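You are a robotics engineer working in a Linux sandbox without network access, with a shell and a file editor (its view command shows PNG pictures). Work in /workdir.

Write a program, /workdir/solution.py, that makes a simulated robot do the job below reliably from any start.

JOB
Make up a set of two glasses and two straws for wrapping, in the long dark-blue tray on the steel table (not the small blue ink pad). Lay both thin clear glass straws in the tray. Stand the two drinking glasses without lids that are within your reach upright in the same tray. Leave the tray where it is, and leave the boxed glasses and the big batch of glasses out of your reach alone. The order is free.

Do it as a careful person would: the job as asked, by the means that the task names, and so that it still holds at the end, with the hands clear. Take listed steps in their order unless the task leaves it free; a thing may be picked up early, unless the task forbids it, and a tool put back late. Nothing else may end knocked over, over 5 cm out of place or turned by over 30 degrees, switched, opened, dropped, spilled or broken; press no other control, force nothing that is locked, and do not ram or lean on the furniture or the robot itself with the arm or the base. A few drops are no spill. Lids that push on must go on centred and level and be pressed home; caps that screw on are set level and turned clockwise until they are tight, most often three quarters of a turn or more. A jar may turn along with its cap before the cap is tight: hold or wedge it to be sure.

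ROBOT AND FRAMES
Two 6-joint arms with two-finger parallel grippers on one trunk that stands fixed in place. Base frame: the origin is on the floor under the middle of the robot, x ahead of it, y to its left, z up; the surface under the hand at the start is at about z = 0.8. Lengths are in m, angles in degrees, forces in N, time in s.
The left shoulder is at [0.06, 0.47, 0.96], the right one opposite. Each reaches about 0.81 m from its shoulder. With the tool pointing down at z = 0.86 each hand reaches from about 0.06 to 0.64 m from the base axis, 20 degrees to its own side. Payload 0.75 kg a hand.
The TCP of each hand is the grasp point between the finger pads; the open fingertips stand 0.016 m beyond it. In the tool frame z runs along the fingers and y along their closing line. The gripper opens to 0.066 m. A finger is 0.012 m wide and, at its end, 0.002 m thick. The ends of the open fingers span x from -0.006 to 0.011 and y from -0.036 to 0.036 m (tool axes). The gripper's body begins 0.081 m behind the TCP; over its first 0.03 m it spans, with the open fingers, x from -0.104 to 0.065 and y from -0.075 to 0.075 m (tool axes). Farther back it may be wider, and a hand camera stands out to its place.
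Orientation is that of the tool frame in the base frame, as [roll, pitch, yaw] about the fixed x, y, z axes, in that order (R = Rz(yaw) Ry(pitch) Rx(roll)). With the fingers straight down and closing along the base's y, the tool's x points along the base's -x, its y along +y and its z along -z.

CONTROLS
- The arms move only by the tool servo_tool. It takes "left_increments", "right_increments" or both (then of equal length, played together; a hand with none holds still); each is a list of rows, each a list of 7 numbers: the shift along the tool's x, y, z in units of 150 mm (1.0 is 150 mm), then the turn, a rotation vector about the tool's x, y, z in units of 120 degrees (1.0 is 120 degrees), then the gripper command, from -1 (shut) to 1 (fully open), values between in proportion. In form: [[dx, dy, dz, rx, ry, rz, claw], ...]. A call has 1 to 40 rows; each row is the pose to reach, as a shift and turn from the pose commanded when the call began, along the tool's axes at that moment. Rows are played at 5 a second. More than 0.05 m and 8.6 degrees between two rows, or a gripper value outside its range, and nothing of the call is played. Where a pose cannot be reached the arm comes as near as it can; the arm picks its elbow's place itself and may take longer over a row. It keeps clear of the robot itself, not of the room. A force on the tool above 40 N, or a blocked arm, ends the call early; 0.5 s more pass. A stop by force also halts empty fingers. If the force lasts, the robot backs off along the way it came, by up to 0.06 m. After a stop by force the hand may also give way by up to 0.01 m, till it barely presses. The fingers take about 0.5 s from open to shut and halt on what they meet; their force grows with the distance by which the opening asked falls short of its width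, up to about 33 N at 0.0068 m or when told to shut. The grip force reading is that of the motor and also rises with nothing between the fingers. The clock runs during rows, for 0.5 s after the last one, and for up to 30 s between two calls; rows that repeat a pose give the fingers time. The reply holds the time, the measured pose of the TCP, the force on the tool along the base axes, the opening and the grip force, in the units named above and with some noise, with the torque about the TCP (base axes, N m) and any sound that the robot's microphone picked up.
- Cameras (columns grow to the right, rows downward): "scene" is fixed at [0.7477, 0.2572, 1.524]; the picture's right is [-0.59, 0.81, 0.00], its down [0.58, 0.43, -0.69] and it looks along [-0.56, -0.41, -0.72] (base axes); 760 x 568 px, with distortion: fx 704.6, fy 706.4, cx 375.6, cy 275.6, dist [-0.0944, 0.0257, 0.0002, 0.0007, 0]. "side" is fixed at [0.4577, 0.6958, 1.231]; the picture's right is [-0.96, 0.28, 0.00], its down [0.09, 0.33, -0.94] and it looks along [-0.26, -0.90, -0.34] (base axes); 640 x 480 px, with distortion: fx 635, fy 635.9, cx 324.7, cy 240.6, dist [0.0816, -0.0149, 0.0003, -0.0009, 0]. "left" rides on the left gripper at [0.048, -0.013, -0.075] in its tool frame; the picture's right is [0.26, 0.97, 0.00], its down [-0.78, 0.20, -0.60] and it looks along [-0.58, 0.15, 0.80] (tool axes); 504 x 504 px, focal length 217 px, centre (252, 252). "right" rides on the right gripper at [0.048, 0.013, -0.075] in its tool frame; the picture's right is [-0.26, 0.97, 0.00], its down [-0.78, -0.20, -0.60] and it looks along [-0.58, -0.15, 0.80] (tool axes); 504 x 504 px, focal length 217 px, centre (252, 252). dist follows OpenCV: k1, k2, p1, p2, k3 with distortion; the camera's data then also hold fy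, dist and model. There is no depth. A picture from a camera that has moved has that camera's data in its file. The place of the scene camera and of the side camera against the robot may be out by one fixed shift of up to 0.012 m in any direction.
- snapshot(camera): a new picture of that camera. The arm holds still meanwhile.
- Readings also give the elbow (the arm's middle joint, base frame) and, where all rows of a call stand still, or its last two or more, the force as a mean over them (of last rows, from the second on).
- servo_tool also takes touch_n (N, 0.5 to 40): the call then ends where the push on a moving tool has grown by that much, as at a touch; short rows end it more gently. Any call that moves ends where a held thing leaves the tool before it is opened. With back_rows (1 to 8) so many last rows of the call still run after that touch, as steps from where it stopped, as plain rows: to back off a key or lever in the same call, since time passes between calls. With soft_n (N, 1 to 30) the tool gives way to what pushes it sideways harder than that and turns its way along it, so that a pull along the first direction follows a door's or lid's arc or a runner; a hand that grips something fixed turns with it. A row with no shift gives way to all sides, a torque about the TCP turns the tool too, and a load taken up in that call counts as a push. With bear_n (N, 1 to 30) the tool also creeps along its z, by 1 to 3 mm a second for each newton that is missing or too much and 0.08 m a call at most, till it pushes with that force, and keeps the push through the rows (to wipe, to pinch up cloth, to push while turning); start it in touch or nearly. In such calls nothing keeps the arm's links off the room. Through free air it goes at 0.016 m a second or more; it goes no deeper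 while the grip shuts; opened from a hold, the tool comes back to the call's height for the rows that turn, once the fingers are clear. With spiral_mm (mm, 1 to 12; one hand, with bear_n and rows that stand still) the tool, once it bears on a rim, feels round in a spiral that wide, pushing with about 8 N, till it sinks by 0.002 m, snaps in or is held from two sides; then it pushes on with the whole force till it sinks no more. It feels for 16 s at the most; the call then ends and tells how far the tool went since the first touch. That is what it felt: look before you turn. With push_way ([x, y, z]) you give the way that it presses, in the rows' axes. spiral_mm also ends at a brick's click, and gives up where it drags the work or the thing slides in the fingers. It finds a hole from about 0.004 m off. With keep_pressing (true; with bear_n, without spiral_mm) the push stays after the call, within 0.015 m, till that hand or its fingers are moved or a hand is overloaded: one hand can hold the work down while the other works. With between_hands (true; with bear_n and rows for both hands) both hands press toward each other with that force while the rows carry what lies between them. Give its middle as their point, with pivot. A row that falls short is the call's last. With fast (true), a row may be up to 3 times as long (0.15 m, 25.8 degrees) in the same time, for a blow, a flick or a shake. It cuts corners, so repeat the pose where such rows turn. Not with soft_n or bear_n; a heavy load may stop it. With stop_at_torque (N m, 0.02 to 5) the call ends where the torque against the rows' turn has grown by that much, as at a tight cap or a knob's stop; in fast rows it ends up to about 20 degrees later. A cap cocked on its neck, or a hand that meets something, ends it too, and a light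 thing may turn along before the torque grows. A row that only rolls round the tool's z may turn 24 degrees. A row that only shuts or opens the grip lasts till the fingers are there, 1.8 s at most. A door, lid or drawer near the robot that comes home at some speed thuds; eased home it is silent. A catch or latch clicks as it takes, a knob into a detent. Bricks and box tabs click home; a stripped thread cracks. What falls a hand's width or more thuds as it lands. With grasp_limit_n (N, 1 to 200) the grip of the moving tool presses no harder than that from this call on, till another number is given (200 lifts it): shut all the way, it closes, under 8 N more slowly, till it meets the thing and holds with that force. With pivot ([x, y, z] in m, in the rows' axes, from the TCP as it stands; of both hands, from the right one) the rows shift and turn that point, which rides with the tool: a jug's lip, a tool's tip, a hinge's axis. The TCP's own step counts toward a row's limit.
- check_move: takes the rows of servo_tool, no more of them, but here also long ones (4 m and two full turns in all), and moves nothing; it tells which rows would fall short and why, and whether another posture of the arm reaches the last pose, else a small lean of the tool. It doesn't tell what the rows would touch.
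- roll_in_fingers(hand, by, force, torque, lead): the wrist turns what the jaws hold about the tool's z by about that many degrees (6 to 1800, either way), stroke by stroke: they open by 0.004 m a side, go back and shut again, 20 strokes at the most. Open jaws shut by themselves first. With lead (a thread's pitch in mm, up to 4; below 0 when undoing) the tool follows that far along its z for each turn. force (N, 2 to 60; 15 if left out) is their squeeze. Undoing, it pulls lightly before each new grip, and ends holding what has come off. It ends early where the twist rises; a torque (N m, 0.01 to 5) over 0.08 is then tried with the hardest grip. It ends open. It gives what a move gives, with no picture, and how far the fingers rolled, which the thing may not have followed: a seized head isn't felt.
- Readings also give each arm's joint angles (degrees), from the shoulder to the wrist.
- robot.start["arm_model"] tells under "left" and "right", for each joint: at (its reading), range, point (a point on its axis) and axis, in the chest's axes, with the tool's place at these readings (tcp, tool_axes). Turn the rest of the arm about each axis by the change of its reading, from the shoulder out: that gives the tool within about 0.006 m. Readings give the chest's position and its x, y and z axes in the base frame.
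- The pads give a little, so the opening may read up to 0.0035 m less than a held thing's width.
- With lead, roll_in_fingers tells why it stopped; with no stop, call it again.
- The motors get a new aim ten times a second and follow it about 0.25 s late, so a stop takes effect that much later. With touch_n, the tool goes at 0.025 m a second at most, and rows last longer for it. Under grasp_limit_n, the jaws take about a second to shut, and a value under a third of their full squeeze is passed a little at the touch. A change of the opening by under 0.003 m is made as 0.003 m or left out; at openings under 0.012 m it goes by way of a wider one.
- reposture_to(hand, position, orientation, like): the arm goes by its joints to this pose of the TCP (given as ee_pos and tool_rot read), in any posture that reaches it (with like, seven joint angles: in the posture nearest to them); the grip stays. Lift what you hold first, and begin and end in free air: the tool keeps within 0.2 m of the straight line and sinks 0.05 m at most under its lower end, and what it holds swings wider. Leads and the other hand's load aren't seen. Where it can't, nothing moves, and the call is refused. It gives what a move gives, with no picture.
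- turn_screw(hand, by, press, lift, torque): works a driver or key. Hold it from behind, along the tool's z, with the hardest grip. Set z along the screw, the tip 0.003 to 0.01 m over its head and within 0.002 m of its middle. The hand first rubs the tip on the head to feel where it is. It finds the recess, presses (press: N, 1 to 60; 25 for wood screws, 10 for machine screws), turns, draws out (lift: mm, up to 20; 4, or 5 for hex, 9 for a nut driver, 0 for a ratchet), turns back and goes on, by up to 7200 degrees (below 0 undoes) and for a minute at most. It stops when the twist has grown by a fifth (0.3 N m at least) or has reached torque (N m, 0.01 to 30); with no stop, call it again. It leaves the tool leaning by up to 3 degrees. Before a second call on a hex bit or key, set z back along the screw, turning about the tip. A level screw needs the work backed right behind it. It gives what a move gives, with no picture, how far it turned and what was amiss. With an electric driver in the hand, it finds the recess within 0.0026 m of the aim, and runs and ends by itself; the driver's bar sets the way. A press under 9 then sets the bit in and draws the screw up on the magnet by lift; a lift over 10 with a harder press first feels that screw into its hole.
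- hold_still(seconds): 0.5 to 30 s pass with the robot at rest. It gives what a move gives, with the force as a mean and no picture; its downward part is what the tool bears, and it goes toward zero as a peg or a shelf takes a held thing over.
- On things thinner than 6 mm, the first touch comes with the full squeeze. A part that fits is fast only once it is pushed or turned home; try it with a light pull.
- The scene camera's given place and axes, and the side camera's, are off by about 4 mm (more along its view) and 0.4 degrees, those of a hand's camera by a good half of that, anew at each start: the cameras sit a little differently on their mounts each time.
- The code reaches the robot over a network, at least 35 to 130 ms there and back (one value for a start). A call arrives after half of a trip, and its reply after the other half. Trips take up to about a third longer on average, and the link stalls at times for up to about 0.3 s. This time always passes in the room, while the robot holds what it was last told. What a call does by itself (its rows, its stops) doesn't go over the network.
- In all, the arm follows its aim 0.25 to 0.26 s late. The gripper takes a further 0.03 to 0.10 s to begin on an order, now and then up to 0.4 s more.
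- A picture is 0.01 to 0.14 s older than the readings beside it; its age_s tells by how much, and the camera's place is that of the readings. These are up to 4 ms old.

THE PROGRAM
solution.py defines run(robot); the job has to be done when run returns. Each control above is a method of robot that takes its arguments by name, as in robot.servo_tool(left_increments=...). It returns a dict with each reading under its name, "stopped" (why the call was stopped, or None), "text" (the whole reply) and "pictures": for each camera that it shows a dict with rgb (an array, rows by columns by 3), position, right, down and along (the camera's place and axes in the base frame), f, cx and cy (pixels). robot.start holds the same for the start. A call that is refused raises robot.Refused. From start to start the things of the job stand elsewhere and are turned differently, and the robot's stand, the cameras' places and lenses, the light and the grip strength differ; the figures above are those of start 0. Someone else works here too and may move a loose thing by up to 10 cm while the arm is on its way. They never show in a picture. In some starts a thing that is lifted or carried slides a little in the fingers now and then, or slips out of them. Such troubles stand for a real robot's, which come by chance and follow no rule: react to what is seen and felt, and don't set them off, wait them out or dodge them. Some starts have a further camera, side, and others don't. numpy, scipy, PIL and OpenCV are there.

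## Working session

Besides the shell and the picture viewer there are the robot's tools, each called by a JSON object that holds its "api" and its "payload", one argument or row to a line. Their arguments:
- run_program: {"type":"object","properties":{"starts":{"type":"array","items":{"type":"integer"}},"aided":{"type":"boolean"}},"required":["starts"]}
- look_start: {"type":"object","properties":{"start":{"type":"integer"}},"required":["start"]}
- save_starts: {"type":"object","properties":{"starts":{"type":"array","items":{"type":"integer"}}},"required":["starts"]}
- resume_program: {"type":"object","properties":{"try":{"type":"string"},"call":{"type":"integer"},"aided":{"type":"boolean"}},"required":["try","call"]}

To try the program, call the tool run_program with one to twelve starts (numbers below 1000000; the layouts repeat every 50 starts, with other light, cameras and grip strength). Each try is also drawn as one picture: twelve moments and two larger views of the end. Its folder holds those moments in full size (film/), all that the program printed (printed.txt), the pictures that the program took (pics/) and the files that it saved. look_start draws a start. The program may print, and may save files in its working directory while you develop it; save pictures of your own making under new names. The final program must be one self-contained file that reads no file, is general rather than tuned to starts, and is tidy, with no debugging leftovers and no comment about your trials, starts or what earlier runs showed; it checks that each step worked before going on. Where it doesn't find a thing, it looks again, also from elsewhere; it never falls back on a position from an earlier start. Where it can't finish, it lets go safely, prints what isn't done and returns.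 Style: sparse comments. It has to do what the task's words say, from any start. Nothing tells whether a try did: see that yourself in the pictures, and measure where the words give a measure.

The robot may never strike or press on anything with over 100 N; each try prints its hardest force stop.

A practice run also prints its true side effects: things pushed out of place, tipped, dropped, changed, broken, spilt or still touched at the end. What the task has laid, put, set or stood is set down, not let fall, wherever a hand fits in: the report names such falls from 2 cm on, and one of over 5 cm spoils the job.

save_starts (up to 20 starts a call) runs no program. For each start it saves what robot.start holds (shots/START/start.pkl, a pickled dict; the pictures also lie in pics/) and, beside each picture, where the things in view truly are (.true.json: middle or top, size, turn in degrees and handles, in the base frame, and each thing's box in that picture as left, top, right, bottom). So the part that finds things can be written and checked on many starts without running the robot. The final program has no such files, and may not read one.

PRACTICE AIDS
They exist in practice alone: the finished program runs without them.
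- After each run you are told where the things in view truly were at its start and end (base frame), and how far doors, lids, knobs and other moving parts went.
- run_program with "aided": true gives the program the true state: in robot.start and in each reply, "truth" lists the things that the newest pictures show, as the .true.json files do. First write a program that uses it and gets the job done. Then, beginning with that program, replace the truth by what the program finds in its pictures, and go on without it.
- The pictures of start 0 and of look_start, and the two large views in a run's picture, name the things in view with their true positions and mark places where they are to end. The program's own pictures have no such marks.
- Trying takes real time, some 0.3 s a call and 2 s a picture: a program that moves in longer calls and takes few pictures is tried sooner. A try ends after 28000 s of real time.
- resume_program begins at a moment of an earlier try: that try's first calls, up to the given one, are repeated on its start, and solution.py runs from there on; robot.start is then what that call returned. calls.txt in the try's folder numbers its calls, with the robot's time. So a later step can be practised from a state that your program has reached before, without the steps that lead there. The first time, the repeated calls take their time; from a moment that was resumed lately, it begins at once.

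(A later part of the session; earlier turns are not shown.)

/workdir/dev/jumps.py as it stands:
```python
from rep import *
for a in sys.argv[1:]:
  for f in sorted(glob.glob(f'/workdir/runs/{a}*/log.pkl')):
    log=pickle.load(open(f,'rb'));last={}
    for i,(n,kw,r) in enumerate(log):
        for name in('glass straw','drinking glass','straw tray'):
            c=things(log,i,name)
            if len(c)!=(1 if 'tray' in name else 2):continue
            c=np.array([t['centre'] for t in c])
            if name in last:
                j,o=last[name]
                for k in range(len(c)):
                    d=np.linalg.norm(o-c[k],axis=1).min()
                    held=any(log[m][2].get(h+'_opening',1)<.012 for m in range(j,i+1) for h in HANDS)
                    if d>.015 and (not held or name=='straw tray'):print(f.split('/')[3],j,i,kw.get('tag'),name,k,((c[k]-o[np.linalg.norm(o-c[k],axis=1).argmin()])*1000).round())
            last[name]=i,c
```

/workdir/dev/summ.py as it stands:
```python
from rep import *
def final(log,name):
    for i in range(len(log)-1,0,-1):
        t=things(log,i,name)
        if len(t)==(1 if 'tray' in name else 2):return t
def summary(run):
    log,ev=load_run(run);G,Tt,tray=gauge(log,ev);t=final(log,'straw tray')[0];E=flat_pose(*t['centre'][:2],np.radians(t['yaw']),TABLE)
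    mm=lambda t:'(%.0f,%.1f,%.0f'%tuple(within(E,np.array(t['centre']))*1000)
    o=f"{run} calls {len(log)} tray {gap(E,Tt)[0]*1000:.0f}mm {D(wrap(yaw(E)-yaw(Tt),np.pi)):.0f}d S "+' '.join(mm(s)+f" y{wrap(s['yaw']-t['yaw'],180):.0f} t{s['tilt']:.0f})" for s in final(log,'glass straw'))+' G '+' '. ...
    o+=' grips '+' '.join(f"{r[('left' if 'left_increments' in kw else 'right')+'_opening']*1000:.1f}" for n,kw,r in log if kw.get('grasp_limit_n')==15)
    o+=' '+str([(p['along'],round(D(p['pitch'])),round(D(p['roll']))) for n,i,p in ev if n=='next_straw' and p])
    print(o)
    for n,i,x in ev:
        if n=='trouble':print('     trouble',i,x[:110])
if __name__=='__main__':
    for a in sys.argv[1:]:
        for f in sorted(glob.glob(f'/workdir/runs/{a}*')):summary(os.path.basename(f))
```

{"api": "run_program", "payload": {
  "starts": [103,121,124,127,131,133,136,138],
  "aided": true
}}

```text
start 103: the program ran to its end; ended at 432 s after 225 calls; force stops 0; side effects: none; picture: runs/034_start103/film.png
truly, at the start (base frame, m): glass straw middle [0.256, 0.195, 0.804], turned 94.0 degrees; straw tray top [0.461, 0.075, 0.803], turned 107.0 degrees; glass straw middle [0.327, 0.065, 0.804], turned 87.0 degrees; drinking glass middle [0.32, 0.26, 0.874], turned -90.0 degrees; drinking glass middle [0.245, -0.083, 0.874], turned 0.0 degrees; ink pad middle [0.39, 0.38, 0.808], turned -90.0 degrees; kitchen scale tare button middle [0.514, 0.355, 0.819], slid to -0.0 (shut 0.0, open 0.002); rubber stamp middle [0.4, 0.51, 0.837], turned -85.0 degrees; sponge middle [0.33, -0.23, 0.816]; straw tray middle [0.461, 0.075, 0.811], turned 107.0 degrees; kitchen scale middle [0.6, 0.41, 0.809], turned -90.0 degrees; spray bottle trigger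 middle [0.487, -0.285, 1.025], turned to -0.0 degrees (shut 0.0, open 20.0); spray bottle middle [0.5, -0.25, 0.935], turned 70.0 degrees; black plastic lid middle [0.599, 0.562, 0.882], turned 54.0 degrees; black plastic lid middle [0.599, 0.562, 0.849], turned -133.0 degrees; black plastic lid middle [0.598, 0.562, 0.816], turned -92.0 degrees
truly, at the end (base frame, m): glass straw middle [0.507, 0.088, 0.808], turned 104.0 degrees; straw tray top [0.463, 0.074, 0.803], turned 107.0 degrees; glass straw middle [0.421, 0.061, 0.808], turned 107.0 degrees; drinking glass middle [0.448, 0.126, 0.878], turned -101.0 degrees; drinking glass middle [0.477, 0.034, 0.878], turned 9.0 degrees; spray bottle trigger middle [0.487, -0.285, 1.025], turned to -0.0 degrees (shut 0.0, open 20.0); ink pad middle [0.39, 0.38, 0.808], turned -90.0 degrees; rubber stamp middle [0.4, 0.51, 0.837], turned -85.0 degrees; sponge middle [0.33, -0.23, 0.816]; spray bottle middle [0.5, -0.25, 0.935], turned 70.0 degrees; kitchen scale tare button middle [0.514, 0.355, 0.819], slid to -0.0 (shut 0.0, open 0.002); black plastic lid middle [0.599, 0.562, 0.882], turned 54.0 degrees
truly, parts that move: kitchen scale tare button slides from 0 (shut) to 2 (open) mm: -0 at the start, -0 to -0 on the way, -0 at the end; spray bottle trigger turns from 0 (shut) to 20 (open) degrees: -0 at the start, -0 to -0 on the way, -0 at the end; long sample box flap turns from 0 (shut) to 190 (open) degrees: 150.1 at the start, 150.1 to 150.1 on the way, 150.1 at the end
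Looking afresh: the straw is not where it was.
Both straws lie in the tray and both glasses stand in it.

start 121: the program ran to its end; ended at 472 s after 246 calls; force stops 0; side effects: none; picture: runs/034_start121/film.png
truly, at the start (base frame, m): glass straw middle [0.288, -0.029, 0.804], turned 89.0 degrees; straw tray top [0.453, -0.032, 0.803], turned -87.0 degrees; glass straw middle [0.346, -0.011, 0.804], turned -78.0 degrees; drinking glass middle [0.321, 0.16, 0.874], turned -156.0 degrees; drinking glass middle [0.325, -0.228, 0.874], turned -170.0 degrees; sponge middle [0.38, -0.33, 0.816]; straw tray middle [0.453, -0.032, 0.811], turned -87.0 degrees; spray bottle middle [0.55, -0.35, 0.935], turned 70.0 degrees; spray bottle trigger middle [0.537, -0.385, 1.025], turned to -0.0 degrees (shut 0.0, open 20.0); ink pad middle [0.44, 0.28, 0.808], turned -90.0 degrees; kitchen scale tare button middle [0.564, 0.255, 0.819], slid to -0.0 (shut 0.0, open 0.002); rubber stamp middle [0.45, 0.41, 0.837], turned -85.0 degrees; reject tray middle [0.705, -0.195, 0.815], turned -90.0 degrees; long sample box flap middle [0.762, -0.225, 0.998], turned to 150.1 degrees (shut 0.0, open 190.0); kitchen scale middle [0.65, 0.31, 0.809], turned -90.0 degrees
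truly, at the end (base frame, m): glass straw middle [0.404, -0.032, 0.808], turned 93.0 degrees; straw tray top [0.452, -0.032, 0.803], turned -87.0 degrees; glass straw middle [0.496, -0.023, 0.808], turned -84.0 degrees; drinking glass middle [0.448, 0.021, 0.878], turned -171.0 degrees; drinking glass middle [0.455, -0.071, 0.878], turned -147.0 degrees; spray bottle trigger middle [0.537, -0.385, 1.025], turned to -0.0 degrees (shut 0.0, open 20.0); sponge middle [0.38, -0.33, 0.816]; rubber stamp middle [0.45, 0.41, 0.837], turned -85.0 degrees; ink pad middle [0.44, 0.28, 0.808], turned -90.0 degrees; spray bottle middle [0.55, -0.35, 0.935], turned 70.0 degrees
truly, parts that move: spray bottle trigger turns from 0 (shut) to 20 (open) degrees: -0 at the start, -0 to -0 on the way, -0 at the end; kitchen scale tare button slides from 0 (shut) to 2 (open) mm: -0 at the start, -0 to -0 on the way, -0 at the end; long sample box flap turns from 0 (shut) to 190 (open) degrees: 150.1 at the start, 150.1 to 150.1 on the way, 150.1 at the end; desk lamp switch slides from 0 (shut) to 2 (open) mm: -0 at the start, -0 to -0 on the way, -0 at the end
Looking afresh: the straw is not where it was.
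Looking afresh: the straw is not where it was.
Both straws lie in the tray and both glasses stand in it.

start 124: the program ran to its end; ended at 441 s after 234 calls; force stops 0; side effects: none; picture: runs/034_start124/film.png
truly, at the start (base frame, m): glass straw middle [0.3, 0.08, 0.804], turned -90.0 degrees; straw tray top [0.518, 0.118, 0.803], turned 177.0 degrees; glass straw middle [0.347, 0.095, 0.804], turned 77.0 degrees; drinking glass middle [0.516, 0.255, 0.874], turned -18.0 degrees; drinking glass middle [0.384, -0.125, 0.874], turned 60.0 degrees; sponge middle [0.38, -0.23, 0.816]; ink pad middle [0.44, 0.38, 0.808], turned -90.0 degrees; spray bottle trigger middle [0.537, -0.285, 1.025], turned to -0.0 degrees (shut 0.0, open 20.0); straw tray middle [0.518, 0.118, 0.811], turned 177.0 degrees; kitchen scale tare button middle [0.564, 0.355, 0.819], slid to -0.0 (shut 0.0, open 0.002); spray bottle middle [0.55, -0.25, 0.935], turned 70.0 degrees; rubber stamp middle [0.45, 0.51, 0.837], turned -85.0 degrees; kitchen scale middle [0.65, 0.41, 0.809], turned -90.0 degrees
truly, at the end (base frame, m): glass straw middle [0.522, 0.164, 0.808], turned -4.0 degrees; straw tray top [0.519, 0.118, 0.803], turned 176.0 degrees; glass straw middle [0.514, 0.068, 0.808], turned 175.0 degrees; drinking glass middle [0.465, 0.124, 0.878], turned -51.0 degrees; drinking glass middle [0.551, 0.111, 0.878], turned 99.0 degrees; spray bottle trigger middle [0.537, -0.285, 1.025], turned to -0.0 degrees (shut 0.0, open 20.0); ink pad middle [0.44, 0.38, 0.808], turned -90.0 degrees; sponge middle [0.38, -0.23, 0.816]; spray bottle middle [0.55, -0.25, 0.935], turned 70.0 degrees; kitchen scale tare button middle [0.564, 0.355, 0.819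], slid to -0.0 (shut 0.0, open 0.002)
truly, parts that move: spray bottle trigger turns from 0 (shut) to 20 (open) degrees: -0 at the start, -0 to -0 on the way, -0 at the end; kitchen scale tare button slides from 0 (shut) to 2 (open) mm: -0 at the start, -0 to -0 on the way, -0 at the end; long sample box flap turns from 0 (shut) to 190 (open) degrees: 150.1 at the start, 150.1 to 150.1 on the way, 150.1 at the end; desk lamp switch slides from 0 (shut) to 2 (open) mm: -0 at the start, -0 to -0 on the way, -0 at the end; short sample box flap turns from 0 (shut) to 190 (open) degrees: 112 at the start, 112 to 112 on the way, 112 at the end
Looking afresh: the straw is not where it was.
Both straws lie in the tray and both glasses stand in it.

start 127: the program ran to its end; ended at 601 s after 314 calls; force stops 0; side effects: none; picture: runs/034_start127/film.png
truly, at the start (base frame, m): glass straw middle [0.306, -0.026, 0.804], turned 98.0 degrees; straw tray top [0.445, 0.091, 0.803], turned 90.0 degrees; glass straw middle [0.36, 0.08, 0.804], turned -90.0 degrees; drinking glass middle [0.305, 0.251, 0.874], turned -43.0 degrees; drinking glass middle [0.464, -0.092, 0.874], turned 167.0 degrees; sponge middle [0.38, -0.23, 0.816]; spray bottle trigger middle [0.537, -0.284, 1.025], turned to -0.0 degrees (shut 0.0, open 20.0); spray bottle middle [0.55, -0.25, 0.935], turned 70.0 degrees; straw tray middle [0.445, 0.091, 0.811], turned 90.0 degrees; ink pad middle [0.44, 0.38, 0.808], turned -90.0 degrees; reject tray middle [0.705, -0.095, 0.815], turned -90.0 degrees; long sample box flap middle [0.762, -0.125, 0.998], turned to 150.1 degrees (shut 0.0, open 190.0); kitchen scale tare button middle [0.564, 0.355, 0.819], slid to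 -0.0 (shut 0.0, open 0.002)
truly, at the end (base frame, m): glass straw middle [0.397, 0.086, 0.808], turned 92.0 degrees; straw tray top [0.445, 0.09, 0.803], turned 90.0 degrees; glass straw middle [0.489, 0.09, 0.808], turned -90.0 degrees; drinking glass middle [0.446, 0.118, 0.878], turned -48.0 degrees; drinking glass middle [0.445, 0.02, 0.878], turned -162.0 degrees; spray bottle trigger middle [0.537, -0.284, 1.025], turned to -0.0 degrees (shut 0.0, open 20.0); ink pad middle [0.44, 0.38, 0.808], turned -90.0 degrees; rubber stamp middle [0.45, 0.51, 0.837], turned -85.0 degrees; sponge middle [0.38, -0.23, 0.816]; packing slip middle [0.36, 0.65, 0.8], its own corners [[0.327, 0.705, 0.8], [0.319, 0.6, 0.8], [0.393, 0.595, 0.8], [0.401, 0.7, 0.8]], 100% lying open; spray bottle middle [0.55, -0.25, 0.935], turned 70.0 degrees; kitchen scale tare button middle [0.564, 0.355, 0.819], slid to -0.0 (shut 0.0, open 0.002)
truly, parts that move: spray bottle trigger turns from 0 (shut) to 20 (open) degrees: -0 at the start, -0 to -0 on the way, -0 at the end; long sample box flap turns from 0 (shut) to 190 (open) degrees: 150.1 at the start, 150.1 to 150.1 on the way, 150.1 at the end; kitchen scale tare button slides from 0 (shut) to 2 (open) mm: -0 at the start, -0 to -0 on the way, -0 at the end
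Looking afresh: the straw is not where it was.
Looking afresh: the glass has slid in the fingers.
Looking afresh: the right arm was stopped: stopped in row 4 (right hand): the held thing left the tool; the commanded pose is now the measured one.
Both straws lie in the tray and both glasses stand in it.

start 131: the program ran to its end; ended at 284 s after 166 calls; force stops 0; side effects: none; picture: runs/034_start131/film.png
truly, at the start (base frame, m): glass straw middle [0.398, 0.045, 0.804], turned 87.0 degrees; straw tray top [0.531, 0.066, 0.803], turned 97.0 degrees; glass straw middle [0.341, 0.073, 0.804], turned -72.0 degrees; drinking glass middle [0.421, 0.256, 0.874], turned 97.0 degrees; drinking glass middle [0.311, -0.113, 0.874], turned 170.0 degrees; sponge middle [0.38, -0.23, 0.816]; spray bottle trigger middle [0.537, -0.284, 1.025], turned to -0.0 degrees (shut 0.0, open 20.0); spray bottle middle [0.55, -0.25, 0.935], turned 70.0 degrees; straw tray middle [0.531, 0.066, 0.811], turned 97.0 degrees; ink pad middle [0.44, 0.38, 0.808], turned -90.0 degrees; reject tray middle [0.705, -0.095, 0.815], turned -90.0 degrees; kitchen scale tare button middle [0.564, 0.355, 0.819], slid to -0.0 (shut 0.0, open 0.002); long sample box flap middle [0.762, -0.125, 0.998], turned to 150.1 degrees (shut 0.0, open 190.0); rubber stamp middle [0.45, 0.51, 0.837], turned -85.0 degrees
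truly, at the end (base frame, m): glass straw middle [0.485, 0.058, 0.808], turned 96.0 degrees; straw tray top [0.531, 0.066, 0.803], turned 97.0 degrees; glass straw middle [0.579, 0.07, 0.808], turned -84.0 degrees; drinking glass middle [0.526, 0.132, 0.878], turned 72.0 degrees; drinking glass middle [0.535, 0.04, 0.878], turned -167.0 degrees; spray bottle trigger middle [0.537, -0.284, 1.025], turned to -0.0 degrees (shut 0.0, open 20.0); ink pad middle [0.44, 0.38, 0.808], turned -90.0 degrees; sponge middle [0.38, -0.23, 0.816]; packing slip middle [0.36, 0.65, 0.8], its own corners [[0.327, 0.705, 0.8], [0.319, 0.6, 0.8], [0.393, 0.595, 0.8], [0.401, 0.7, 0.8]], 100% lying open; spray bottle middle [0.55, -0.25, 0.935], turned 70.0 degrees; kitchen scale tare button middle [0.564, 0.355, 0.819], slid to -0.0 (shut 0.0, open 0.002)
truly, parts that move: spray bottle trigger turns from 0 (shut) to 20 (open) degrees: -0 at the start, -0 to -0 on the way, -0 at the end; kitchen scale tare button slides from 0 (shut) to 2 (open) mm: -0 at the start, -0 to -0 on the way, -0 at the end; long sample box flap turns from 0 (shut) to 190 (open) degrees: 150.1 at the start, 150.1 to 150.1 on the way, 150.1 at the end; short sample box flap turns from 0 (shut) to 190 (open) degrees: 112 at the start, 112 to 112 on the way, 112 at the end
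Both straws lie in the tray and both glasses stand in it.

start 133: the program ran to its end; ended at 514 s after 280 calls; force stops 0; side effects: none; picture: runs/034_start133/film.png
truly, at the start (base frame, m): glass straw middle [0.233, 0.033, 0.804], turned -107.0 degrees; straw tray top [0.476, 0.111, 0.803], turned 73.0 degrees; glass straw middle [0.304, 0.086, 0.804], turned 100.0 degrees; drinking glass middle [0.315, 0.276, 0.874], turned -91.0 degrees; drinking glass middle [0.333, -0.129, 0.874], turned 60.0 degrees; sponge middle [0.33, -0.23, 0.816]; straw tray middle [0.476, 0.111, 0.811], turned 73.0 degrees; spray bottle middle [0.5, -0.25, 0.935], turned 70.0 degrees; spray bottle trigger middle [0.487, -0.285, 1.025], turned to -0.0 degrees (shut 0.0, open 20.0); ink pad middle [0.39, 0.38, 0.808], turned -90.0 degrees; kitchen scale tare button middle [0.514, 0.355, 0.819], slid to -0.0 (shut 0.0, open 0.002); rubber stamp middle [0.4, 0.51, 0.837], turned -85.0 degrees; kitchen scale middle [0.6, 0.41, 0.809], turned -90.0 degrees; reject tray middle [0.655, -0.095, 0.815], turned -90.0 degrees; black plastic lid middle [0.599, 0.562, 0.882], turned 54.0 degrees; long sample box flap middle [0.712, -0.125, 0.998], turned to 150.1 degrees (shut 0.0, open 190.0)
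truly, at the end (base frame, m): glass straw middle [0.43, 0.125, 0.808], turned -107.0 degrees; glass straw middle [0.517, 0.099, 0.808], turned 73.0 degrees; drinking glass middle [0.487, 0.163, 0.878], turned -106.0 degrees; drinking glass middle [0.464, 0.074, 0.878], turned 94.0 degrees; spray bottle trigger middle [0.487, -0.285, 1.025], turned to -0.0 degrees (shut 0.0, open 20.0); ink pad middle [0.39, 0.38, 0.808], turned -90.0 degrees; rubber stamp middle [0.4, 0.51, 0.837], turned -85.0 degrees; sponge middle [0.33, -0.23, 0.816]; spray bottle middle [0.5, -0.25, 0.935], turned 70.0 degrees; packing slip middle [0.31, 0.65, 0.8], its own corners [[0.277, 0.705, 0.8], [0.27, 0.6, 0.8], [0.343, 0.595, 0.8], [0.351, 0.7, 0.8]], 100% lying open; kitchen scale tare button middle [0.514, 0.355, 0.819], slid to -0.0 (shut 0.0, open 0.002); black plastic lid middle [0.599, 0.562, 0.882], turned 54.0 degrees
truly, parts that move: spray bottle trigger turns from 0 (shut) to 20 (open) degrees: -0 at the start, -0 to -0 on the way, -0 at the end; kitchen scale tare button slides from 0 (shut) to 2 (open) mm: -0 at the start, -0 to -0 on the way, -0 at the end; long sample box flap turns from 0 (shut) to 190 (open) degrees: 150.1 at the start, 150.1 to 150.1 on the way, 150.1 at the end; desk lamp switch slides from 0 (shut) to 2 (open) mm: -0 at the start, -0 to -0 on the way, -0 at the end; short sample box flap turns from 0 (shut) to 190 (open) degrees: 112 at the start, 112 to 112 on the way, 112 at the end
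Looking afresh: the straw is not where it was.
Looking afresh: the glass has slid in the fingers.
Both straws lie in the tray and both glasses stand in it.

start 136: the program ran to its end; ended at 329 s after 192 calls; force stops 0; side effects: none; picture: runs/034_start136/film.png
truly, at the start (base frame, m): glass straw middle [0.25, 0.03, 0.804], turned -90.0 degrees; straw tray top [0.457, 0.132, 0.803], turned 138.0 degrees; glass straw middle [0.31, 0.03, 0.804], turned -90.0 degrees; drinking glass middle [0.246, 0.203, 0.874], turned 135.0 degrees; drinking glass middle [0.437, -0.117, 0.874], turned -94.0 degrees; ink pad middle [0.39, 0.33, 0.808], turned -90.0 degrees; straw tray middle [0.457, 0.132, 0.811], turned 138.0 degrees; kitchen scale tare button middle [0.514, 0.305, 0.819], slid to -0.0 (shut 0.0, open 0.002); sponge middle [0.33, -0.28, 0.816]; spray bottle middle [0.5, -0.3, 0.935], turned 70.0 degrees; spray bottle trigger middle [0.487, -0.335, 1.025], turned to -0.0 degrees (shut 0.0, open 20.0); rubber stamp middle [0.4, 0.46, 0.837], turned -85.0 degrees; kitchen scale middle [0.6, 0.36, 0.809], turned -90.0 degrees; reject tray middle [0.655, -0.145, 0.815], turned -90.0 degrees; long sample box flap middle [0.712, -0.175, 0.998], turned to 150.1 degrees (shut 0.0, open 190.0); black plastic lid middle [0.598, 0.512, 0.882], turned 54.0 degrees
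truly, at the end (base frame, m): glass straw middle [0.488, 0.164, 0.808], turned -42.0 degrees; straw tray top [0.457, 0.131, 0.803], turned 138.0 degrees; glass straw middle [0.428, 0.095, 0.808], turned -41.0 degrees; drinking glass middle [0.417, 0.167, 0.878], turned 141.0 degrees; drinking glass middle [0.488, 0.102, 0.878], turned -83.0 degrees; spray bottle trigger middle [0.487, -0.335, 1.025], turned to -0.0 degrees (shut 0.0, open 20.0); rubber stamp middle [0.4, 0.46, 0.837], turned -85.0 degrees; sponge middle [0.33, -0.28, 0.816]; ink pad middle [0.39, 0.33, 0.808], turned -90.0 degrees; packing slip middle [0.31, 0.6, 0.8], its own corners [[0.277, 0.655, 0.8], [0.27, 0.55, 0.8], [0.343, 0.545, 0.8], [0.351, 0.65, 0.8]], 100% lying open; spray bottle middle [0.5, -0.3, 0.935], turned 70.0 degrees; kitchen scale tare button middle [0.514, 0.305, 0.819], slid to -0.0 (shut 0.0, open 0.002); black plastic lid middle [0.598, 0.512, 0.882], turned 54.0 degrees
truly, parts that move: kitchen scale tare button slides from 0 (shut) to 2 (open) mm: -0 at the start, -0 to -0 on the way, -0 at the end; spray bottle trigger turns from 0 (shut) to 20 (open) degrees: -0 at the start, -0 to -0 on the way, -0 at the end; long sample box flap turns from 0 (shut) to 190 (open) degrees: 150.1 at the start, 150.1 to 150.1 on the way, 150.1 at the end
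Both straws lie in the tray and both glasses stand in it.

start 138: the program ran to its end; ended at 404 s after 222 calls; force stops 0; side effects: none; picture: runs/034_start138/film.png
truly, at the start (base frame, m): glass straw middle [0.242, 0.053, 0.804], turned -67.0 degrees; straw tray top [0.479, -0.015, 0.803], turned 81.0 degrees; glass straw middle [0.31, 0.125, 0.804], turned 93.0 degrees; drinking glass middle [0.392, 0.21, 0.874], turned -143.0 degrees; drinking glass middle [0.301, -0.153, 0.874], turned 151.0 degrees; sponge middle [0.33, -0.28, 0.816]; straw tray middle [0.479, -0.015, 0.811], turned 81.0 degrees; spray bottle middle [0.5, -0.3, 0.935], turned 70.0 degrees; spray bottle trigger middle [0.487, -0.335, 1.025], turned to -0.0 degrees (shut 0.0, open 20.0); ink pad middle [0.39, 0.33, 0.808], turned -90.0 degrees; reject tray middle [0.655, -0.145, 0.815], turned -90.0 degrees; kitchen scale tare button middle [0.514, 0.305, 0.819], slid to -0.0 (shut 0.0, open 0.002); long sample box flap middle [0.712, -0.175, 0.998], turned to 150.1 degrees (shut 0.0, open 190.0); rubber stamp middle [0.4, 0.46, 0.837], turned -85.0 degrees
truly, at the end (base frame, m): glass straw middle [0.435, -0.008, 0.808], turned 81.0 degrees; straw tray top [0.479, -0.015, 0.803], turned 80.0 degrees; glass straw middle [0.525, -0.023, 0.808], turned -99.0 degrees; drinking glass middle [0.49, 0.038, 0.878], turned -164.0 degrees; drinking glass middle [0.477, -0.058, 0.878], turned 162.0 degrees; spray bottle trigger middle [0.487, -0.335, 1.025], turned to -0.0 degrees (shut 0.0, open 20.0); sponge middle [0.33, -0.28, 0.816]; ink pad middle [0.39, 0.33, 0.808], turned -90.0 degrees; spray bottle middle [0.5, -0.3, 0.935], turned 70.0 degrees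; kitchen scale tare button middle [0.514, 0.305, 0.819], slid to -0.0 (shut 0.0, open 0.002)
truly, parts that move: spray bottle trigger turns from 0 (shut) to 20 (open) degrees: -0 at the start, -0 to -0 on the way, -0 at the end; kitchen scale tare button slides from 0 (shut) to 2 (open) mm: -0 at the start, -0 to -0 on the way, -0 at the end; long sample box flap turns from 0 (shut) to 190 (open) degrees: 150.1 at the start, 150.1 to 150.1 on the way, 150.1 at the end; short sample box flap turns from 0 (shut) to 190 (open) degrees: 112 at the start, 112 to 112 on the way, 112 at the end
Looking afresh: the glass has slid in the fingers.
Both straws lie in the tray and both glasses stand in it.
```

```bash
cd /workdir/dev; python summ.py 034 | cut -c1-200 | grep -v trouble; python jumps.py 033 034 | cut -c1-120; python slides.py 033 034 | cut -c1-260
```

```text
034_start103 calls 226 tray 2mm 0d S (1,-46.2,8 y-3 t66) (-0,44.0,8 y0 t0) G (54,-0.9,78 t0) (-42,-1.7,78 t0) grips 6.7 6.7 [(-0.05, 0, 0), (-0.075, 30, 12), (-0.05, 0, -12), (-0.05, 0, -12)]
034_start121 calls 247 tray 1mm 0d S (-3,-47.9,8 y0 t31) (-7,44.4,8 y3 t104) G (-53,-1.2,78 t0) (39,1.0,78 t0) grips 6.8 6.8 [(-0.05, 10, 0), (-0.03, 0, 0), (-0.03, 0, 0), (-0.05, 10, 0)]
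034_start124 calls 235 tray 1mm -1d S (0,-46.1,8 y0 t30) (1,50.2,8 y-1 t30) G (54,-2.2,78 t0) (-32,4.8,78 t0) grips 6.7 6.7 [(-0.05, 10, 0), (-0.05, 10, 0), (-0.05, 10, 0)]
034_start127 calls 315 tray 1mm 0d S (-4,48.0,8 y2 t91) (0,-44.0,8 y0 t2) G (28,-1.0,78 t0) (-70,-0.0,78 t0) grips 6.8 6.8 [(-0.05, 0, 12), (-0.05, 10, 0), (-0.05, 0, 0)]
034_start131 calls 167 tray 0mm 0d S (-2,46.6,8 y-1 t30) (-2,-48.1,8 y-1 t28) G (66,-3.1,78 t0) (-26,-0.8,78 t0) grips 6.7 7.0 [(0, 30, 0), (-0.05, 10, 0)]
034_start133 calls 281 tray 1mm 1d S (1,47.1,8 y-1 t151) (0,-43.7,8 y-1 t31) G (53,2.8,78 t0) (-39,0.4,78 t0) grips 7.0 7.0 [(-0.03, 10, 0), (-0.05, 20, 0), (-0.05, 20, 0)]
034_start136 calls 193 tray 1mm 0d S (-1,-45.3,8 y0 t90) (-3,46.2,8 y1 t1) G (54,0.0,78 t0) (-42,0.8,78 t0) grips 6.8 6.8 [(-0.05, 0, 0), (-0.05, 0, -12)]
034_start138 calls 223 tray 0mm -1d S (-1,44.5,8 y1 t31) (0,-46.7,8 y1 t0) G (54,-1.6,78 t0) (-43,-5.5,78 t0) grips 6.6 6.6 [(-0.05, 20, 0), (-0.05, 10, 0)]
033_start100 64 65 approach glass straw 0 [ -9. -50.   0.]
033_start103 62 63 approach glass straw 0 [-29.  61.   0.]
034_start103 63 64 approach glass straw 0 [-17.  50.   0.]
034_start121 40 41 approach glass straw 1 [ 35. -37.   0.]
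034_start127 63 64 approach glass straw 0 [25. 88.  0.]
034_start133 40 41 approach glass straw 0 [ 28. -42.   0.]
033_start100 51 straw 0.0s/6.5/0/19 1.7s/6.5/0/19 7.3s/6.5/10/19 9.9s/6.5/10/19 11.4s/6.5/9/19 13.0s/6.5/10/18
033_start105 52 straw 0.0s/6.7/0/26 1.8s/6.7/2/25 4.2s/6.7/5/26 6.8s/6.7/13/26 8.6s/6.7/12/26 10.2s/6.5/13/26
033_start115 104 glass 0.0s/3.2/0/22 1.8s/3.2/0/22 4.3s/2.9/18/22 6.8s/2.9/18/22 9.1s/2.9/18/22 11.7s/2.9/19/22
034_start103 133 straw 0.0s/6.7/0/26 1.8s/6.7/2/26 5.8s/6.7/6/26 8.5s/6.7/12/26 10.1s/6.7/13/26 11.7s/6.7/13/26
034_start127 137 glass 0.0s/4.4/0/21 1.8s/2.4/22/21 3.3s/2.4/21/21
034_start127 189 glass 0.0s/5.1/0/20 1.8s/5.1/1/21 3.4s/5.1/1/21 5.9s/0.0/-1/16X
034_start127 243 glass 0.0s/5.1/0/21 1.8s/5.1/1/21 3.3s/5.1/1/21 5.8s/4.4/5/21 8.0s/4.0/9/21 10.1s/4.0/10/21 12.3s/4.0/10/21 14.1s/4.0/9/21
034_start133 174 glass 0.0s/4.7/0/20 1.7s/4.7/1/20 3.9s/3.5/18/20 6.3s/3.5/18/20 8.3s/3.1/18/20 10.8s/3.1/18/20
034_start136 74 straw 0.0s/6.8/0/21 1.8s/6.8/1/22 6.9s/6.8/8/21 9.5s/6.8/13/22 11.3s/6.8/13/22 12.9s/6.8/14/22
034_start138 97 glass 0.0s/4.3/0/33 1.7s/4.3/1/33 3.2s/4.3/1/33 4.9s/3.0/18/33 7.5s/2.6/18/33 9.3s/2.6/18/33 12.1s/2.6/18/33
{'drinking glass': [45, 601.9000000000001], 'glass straw': [32, 383.9]}
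```

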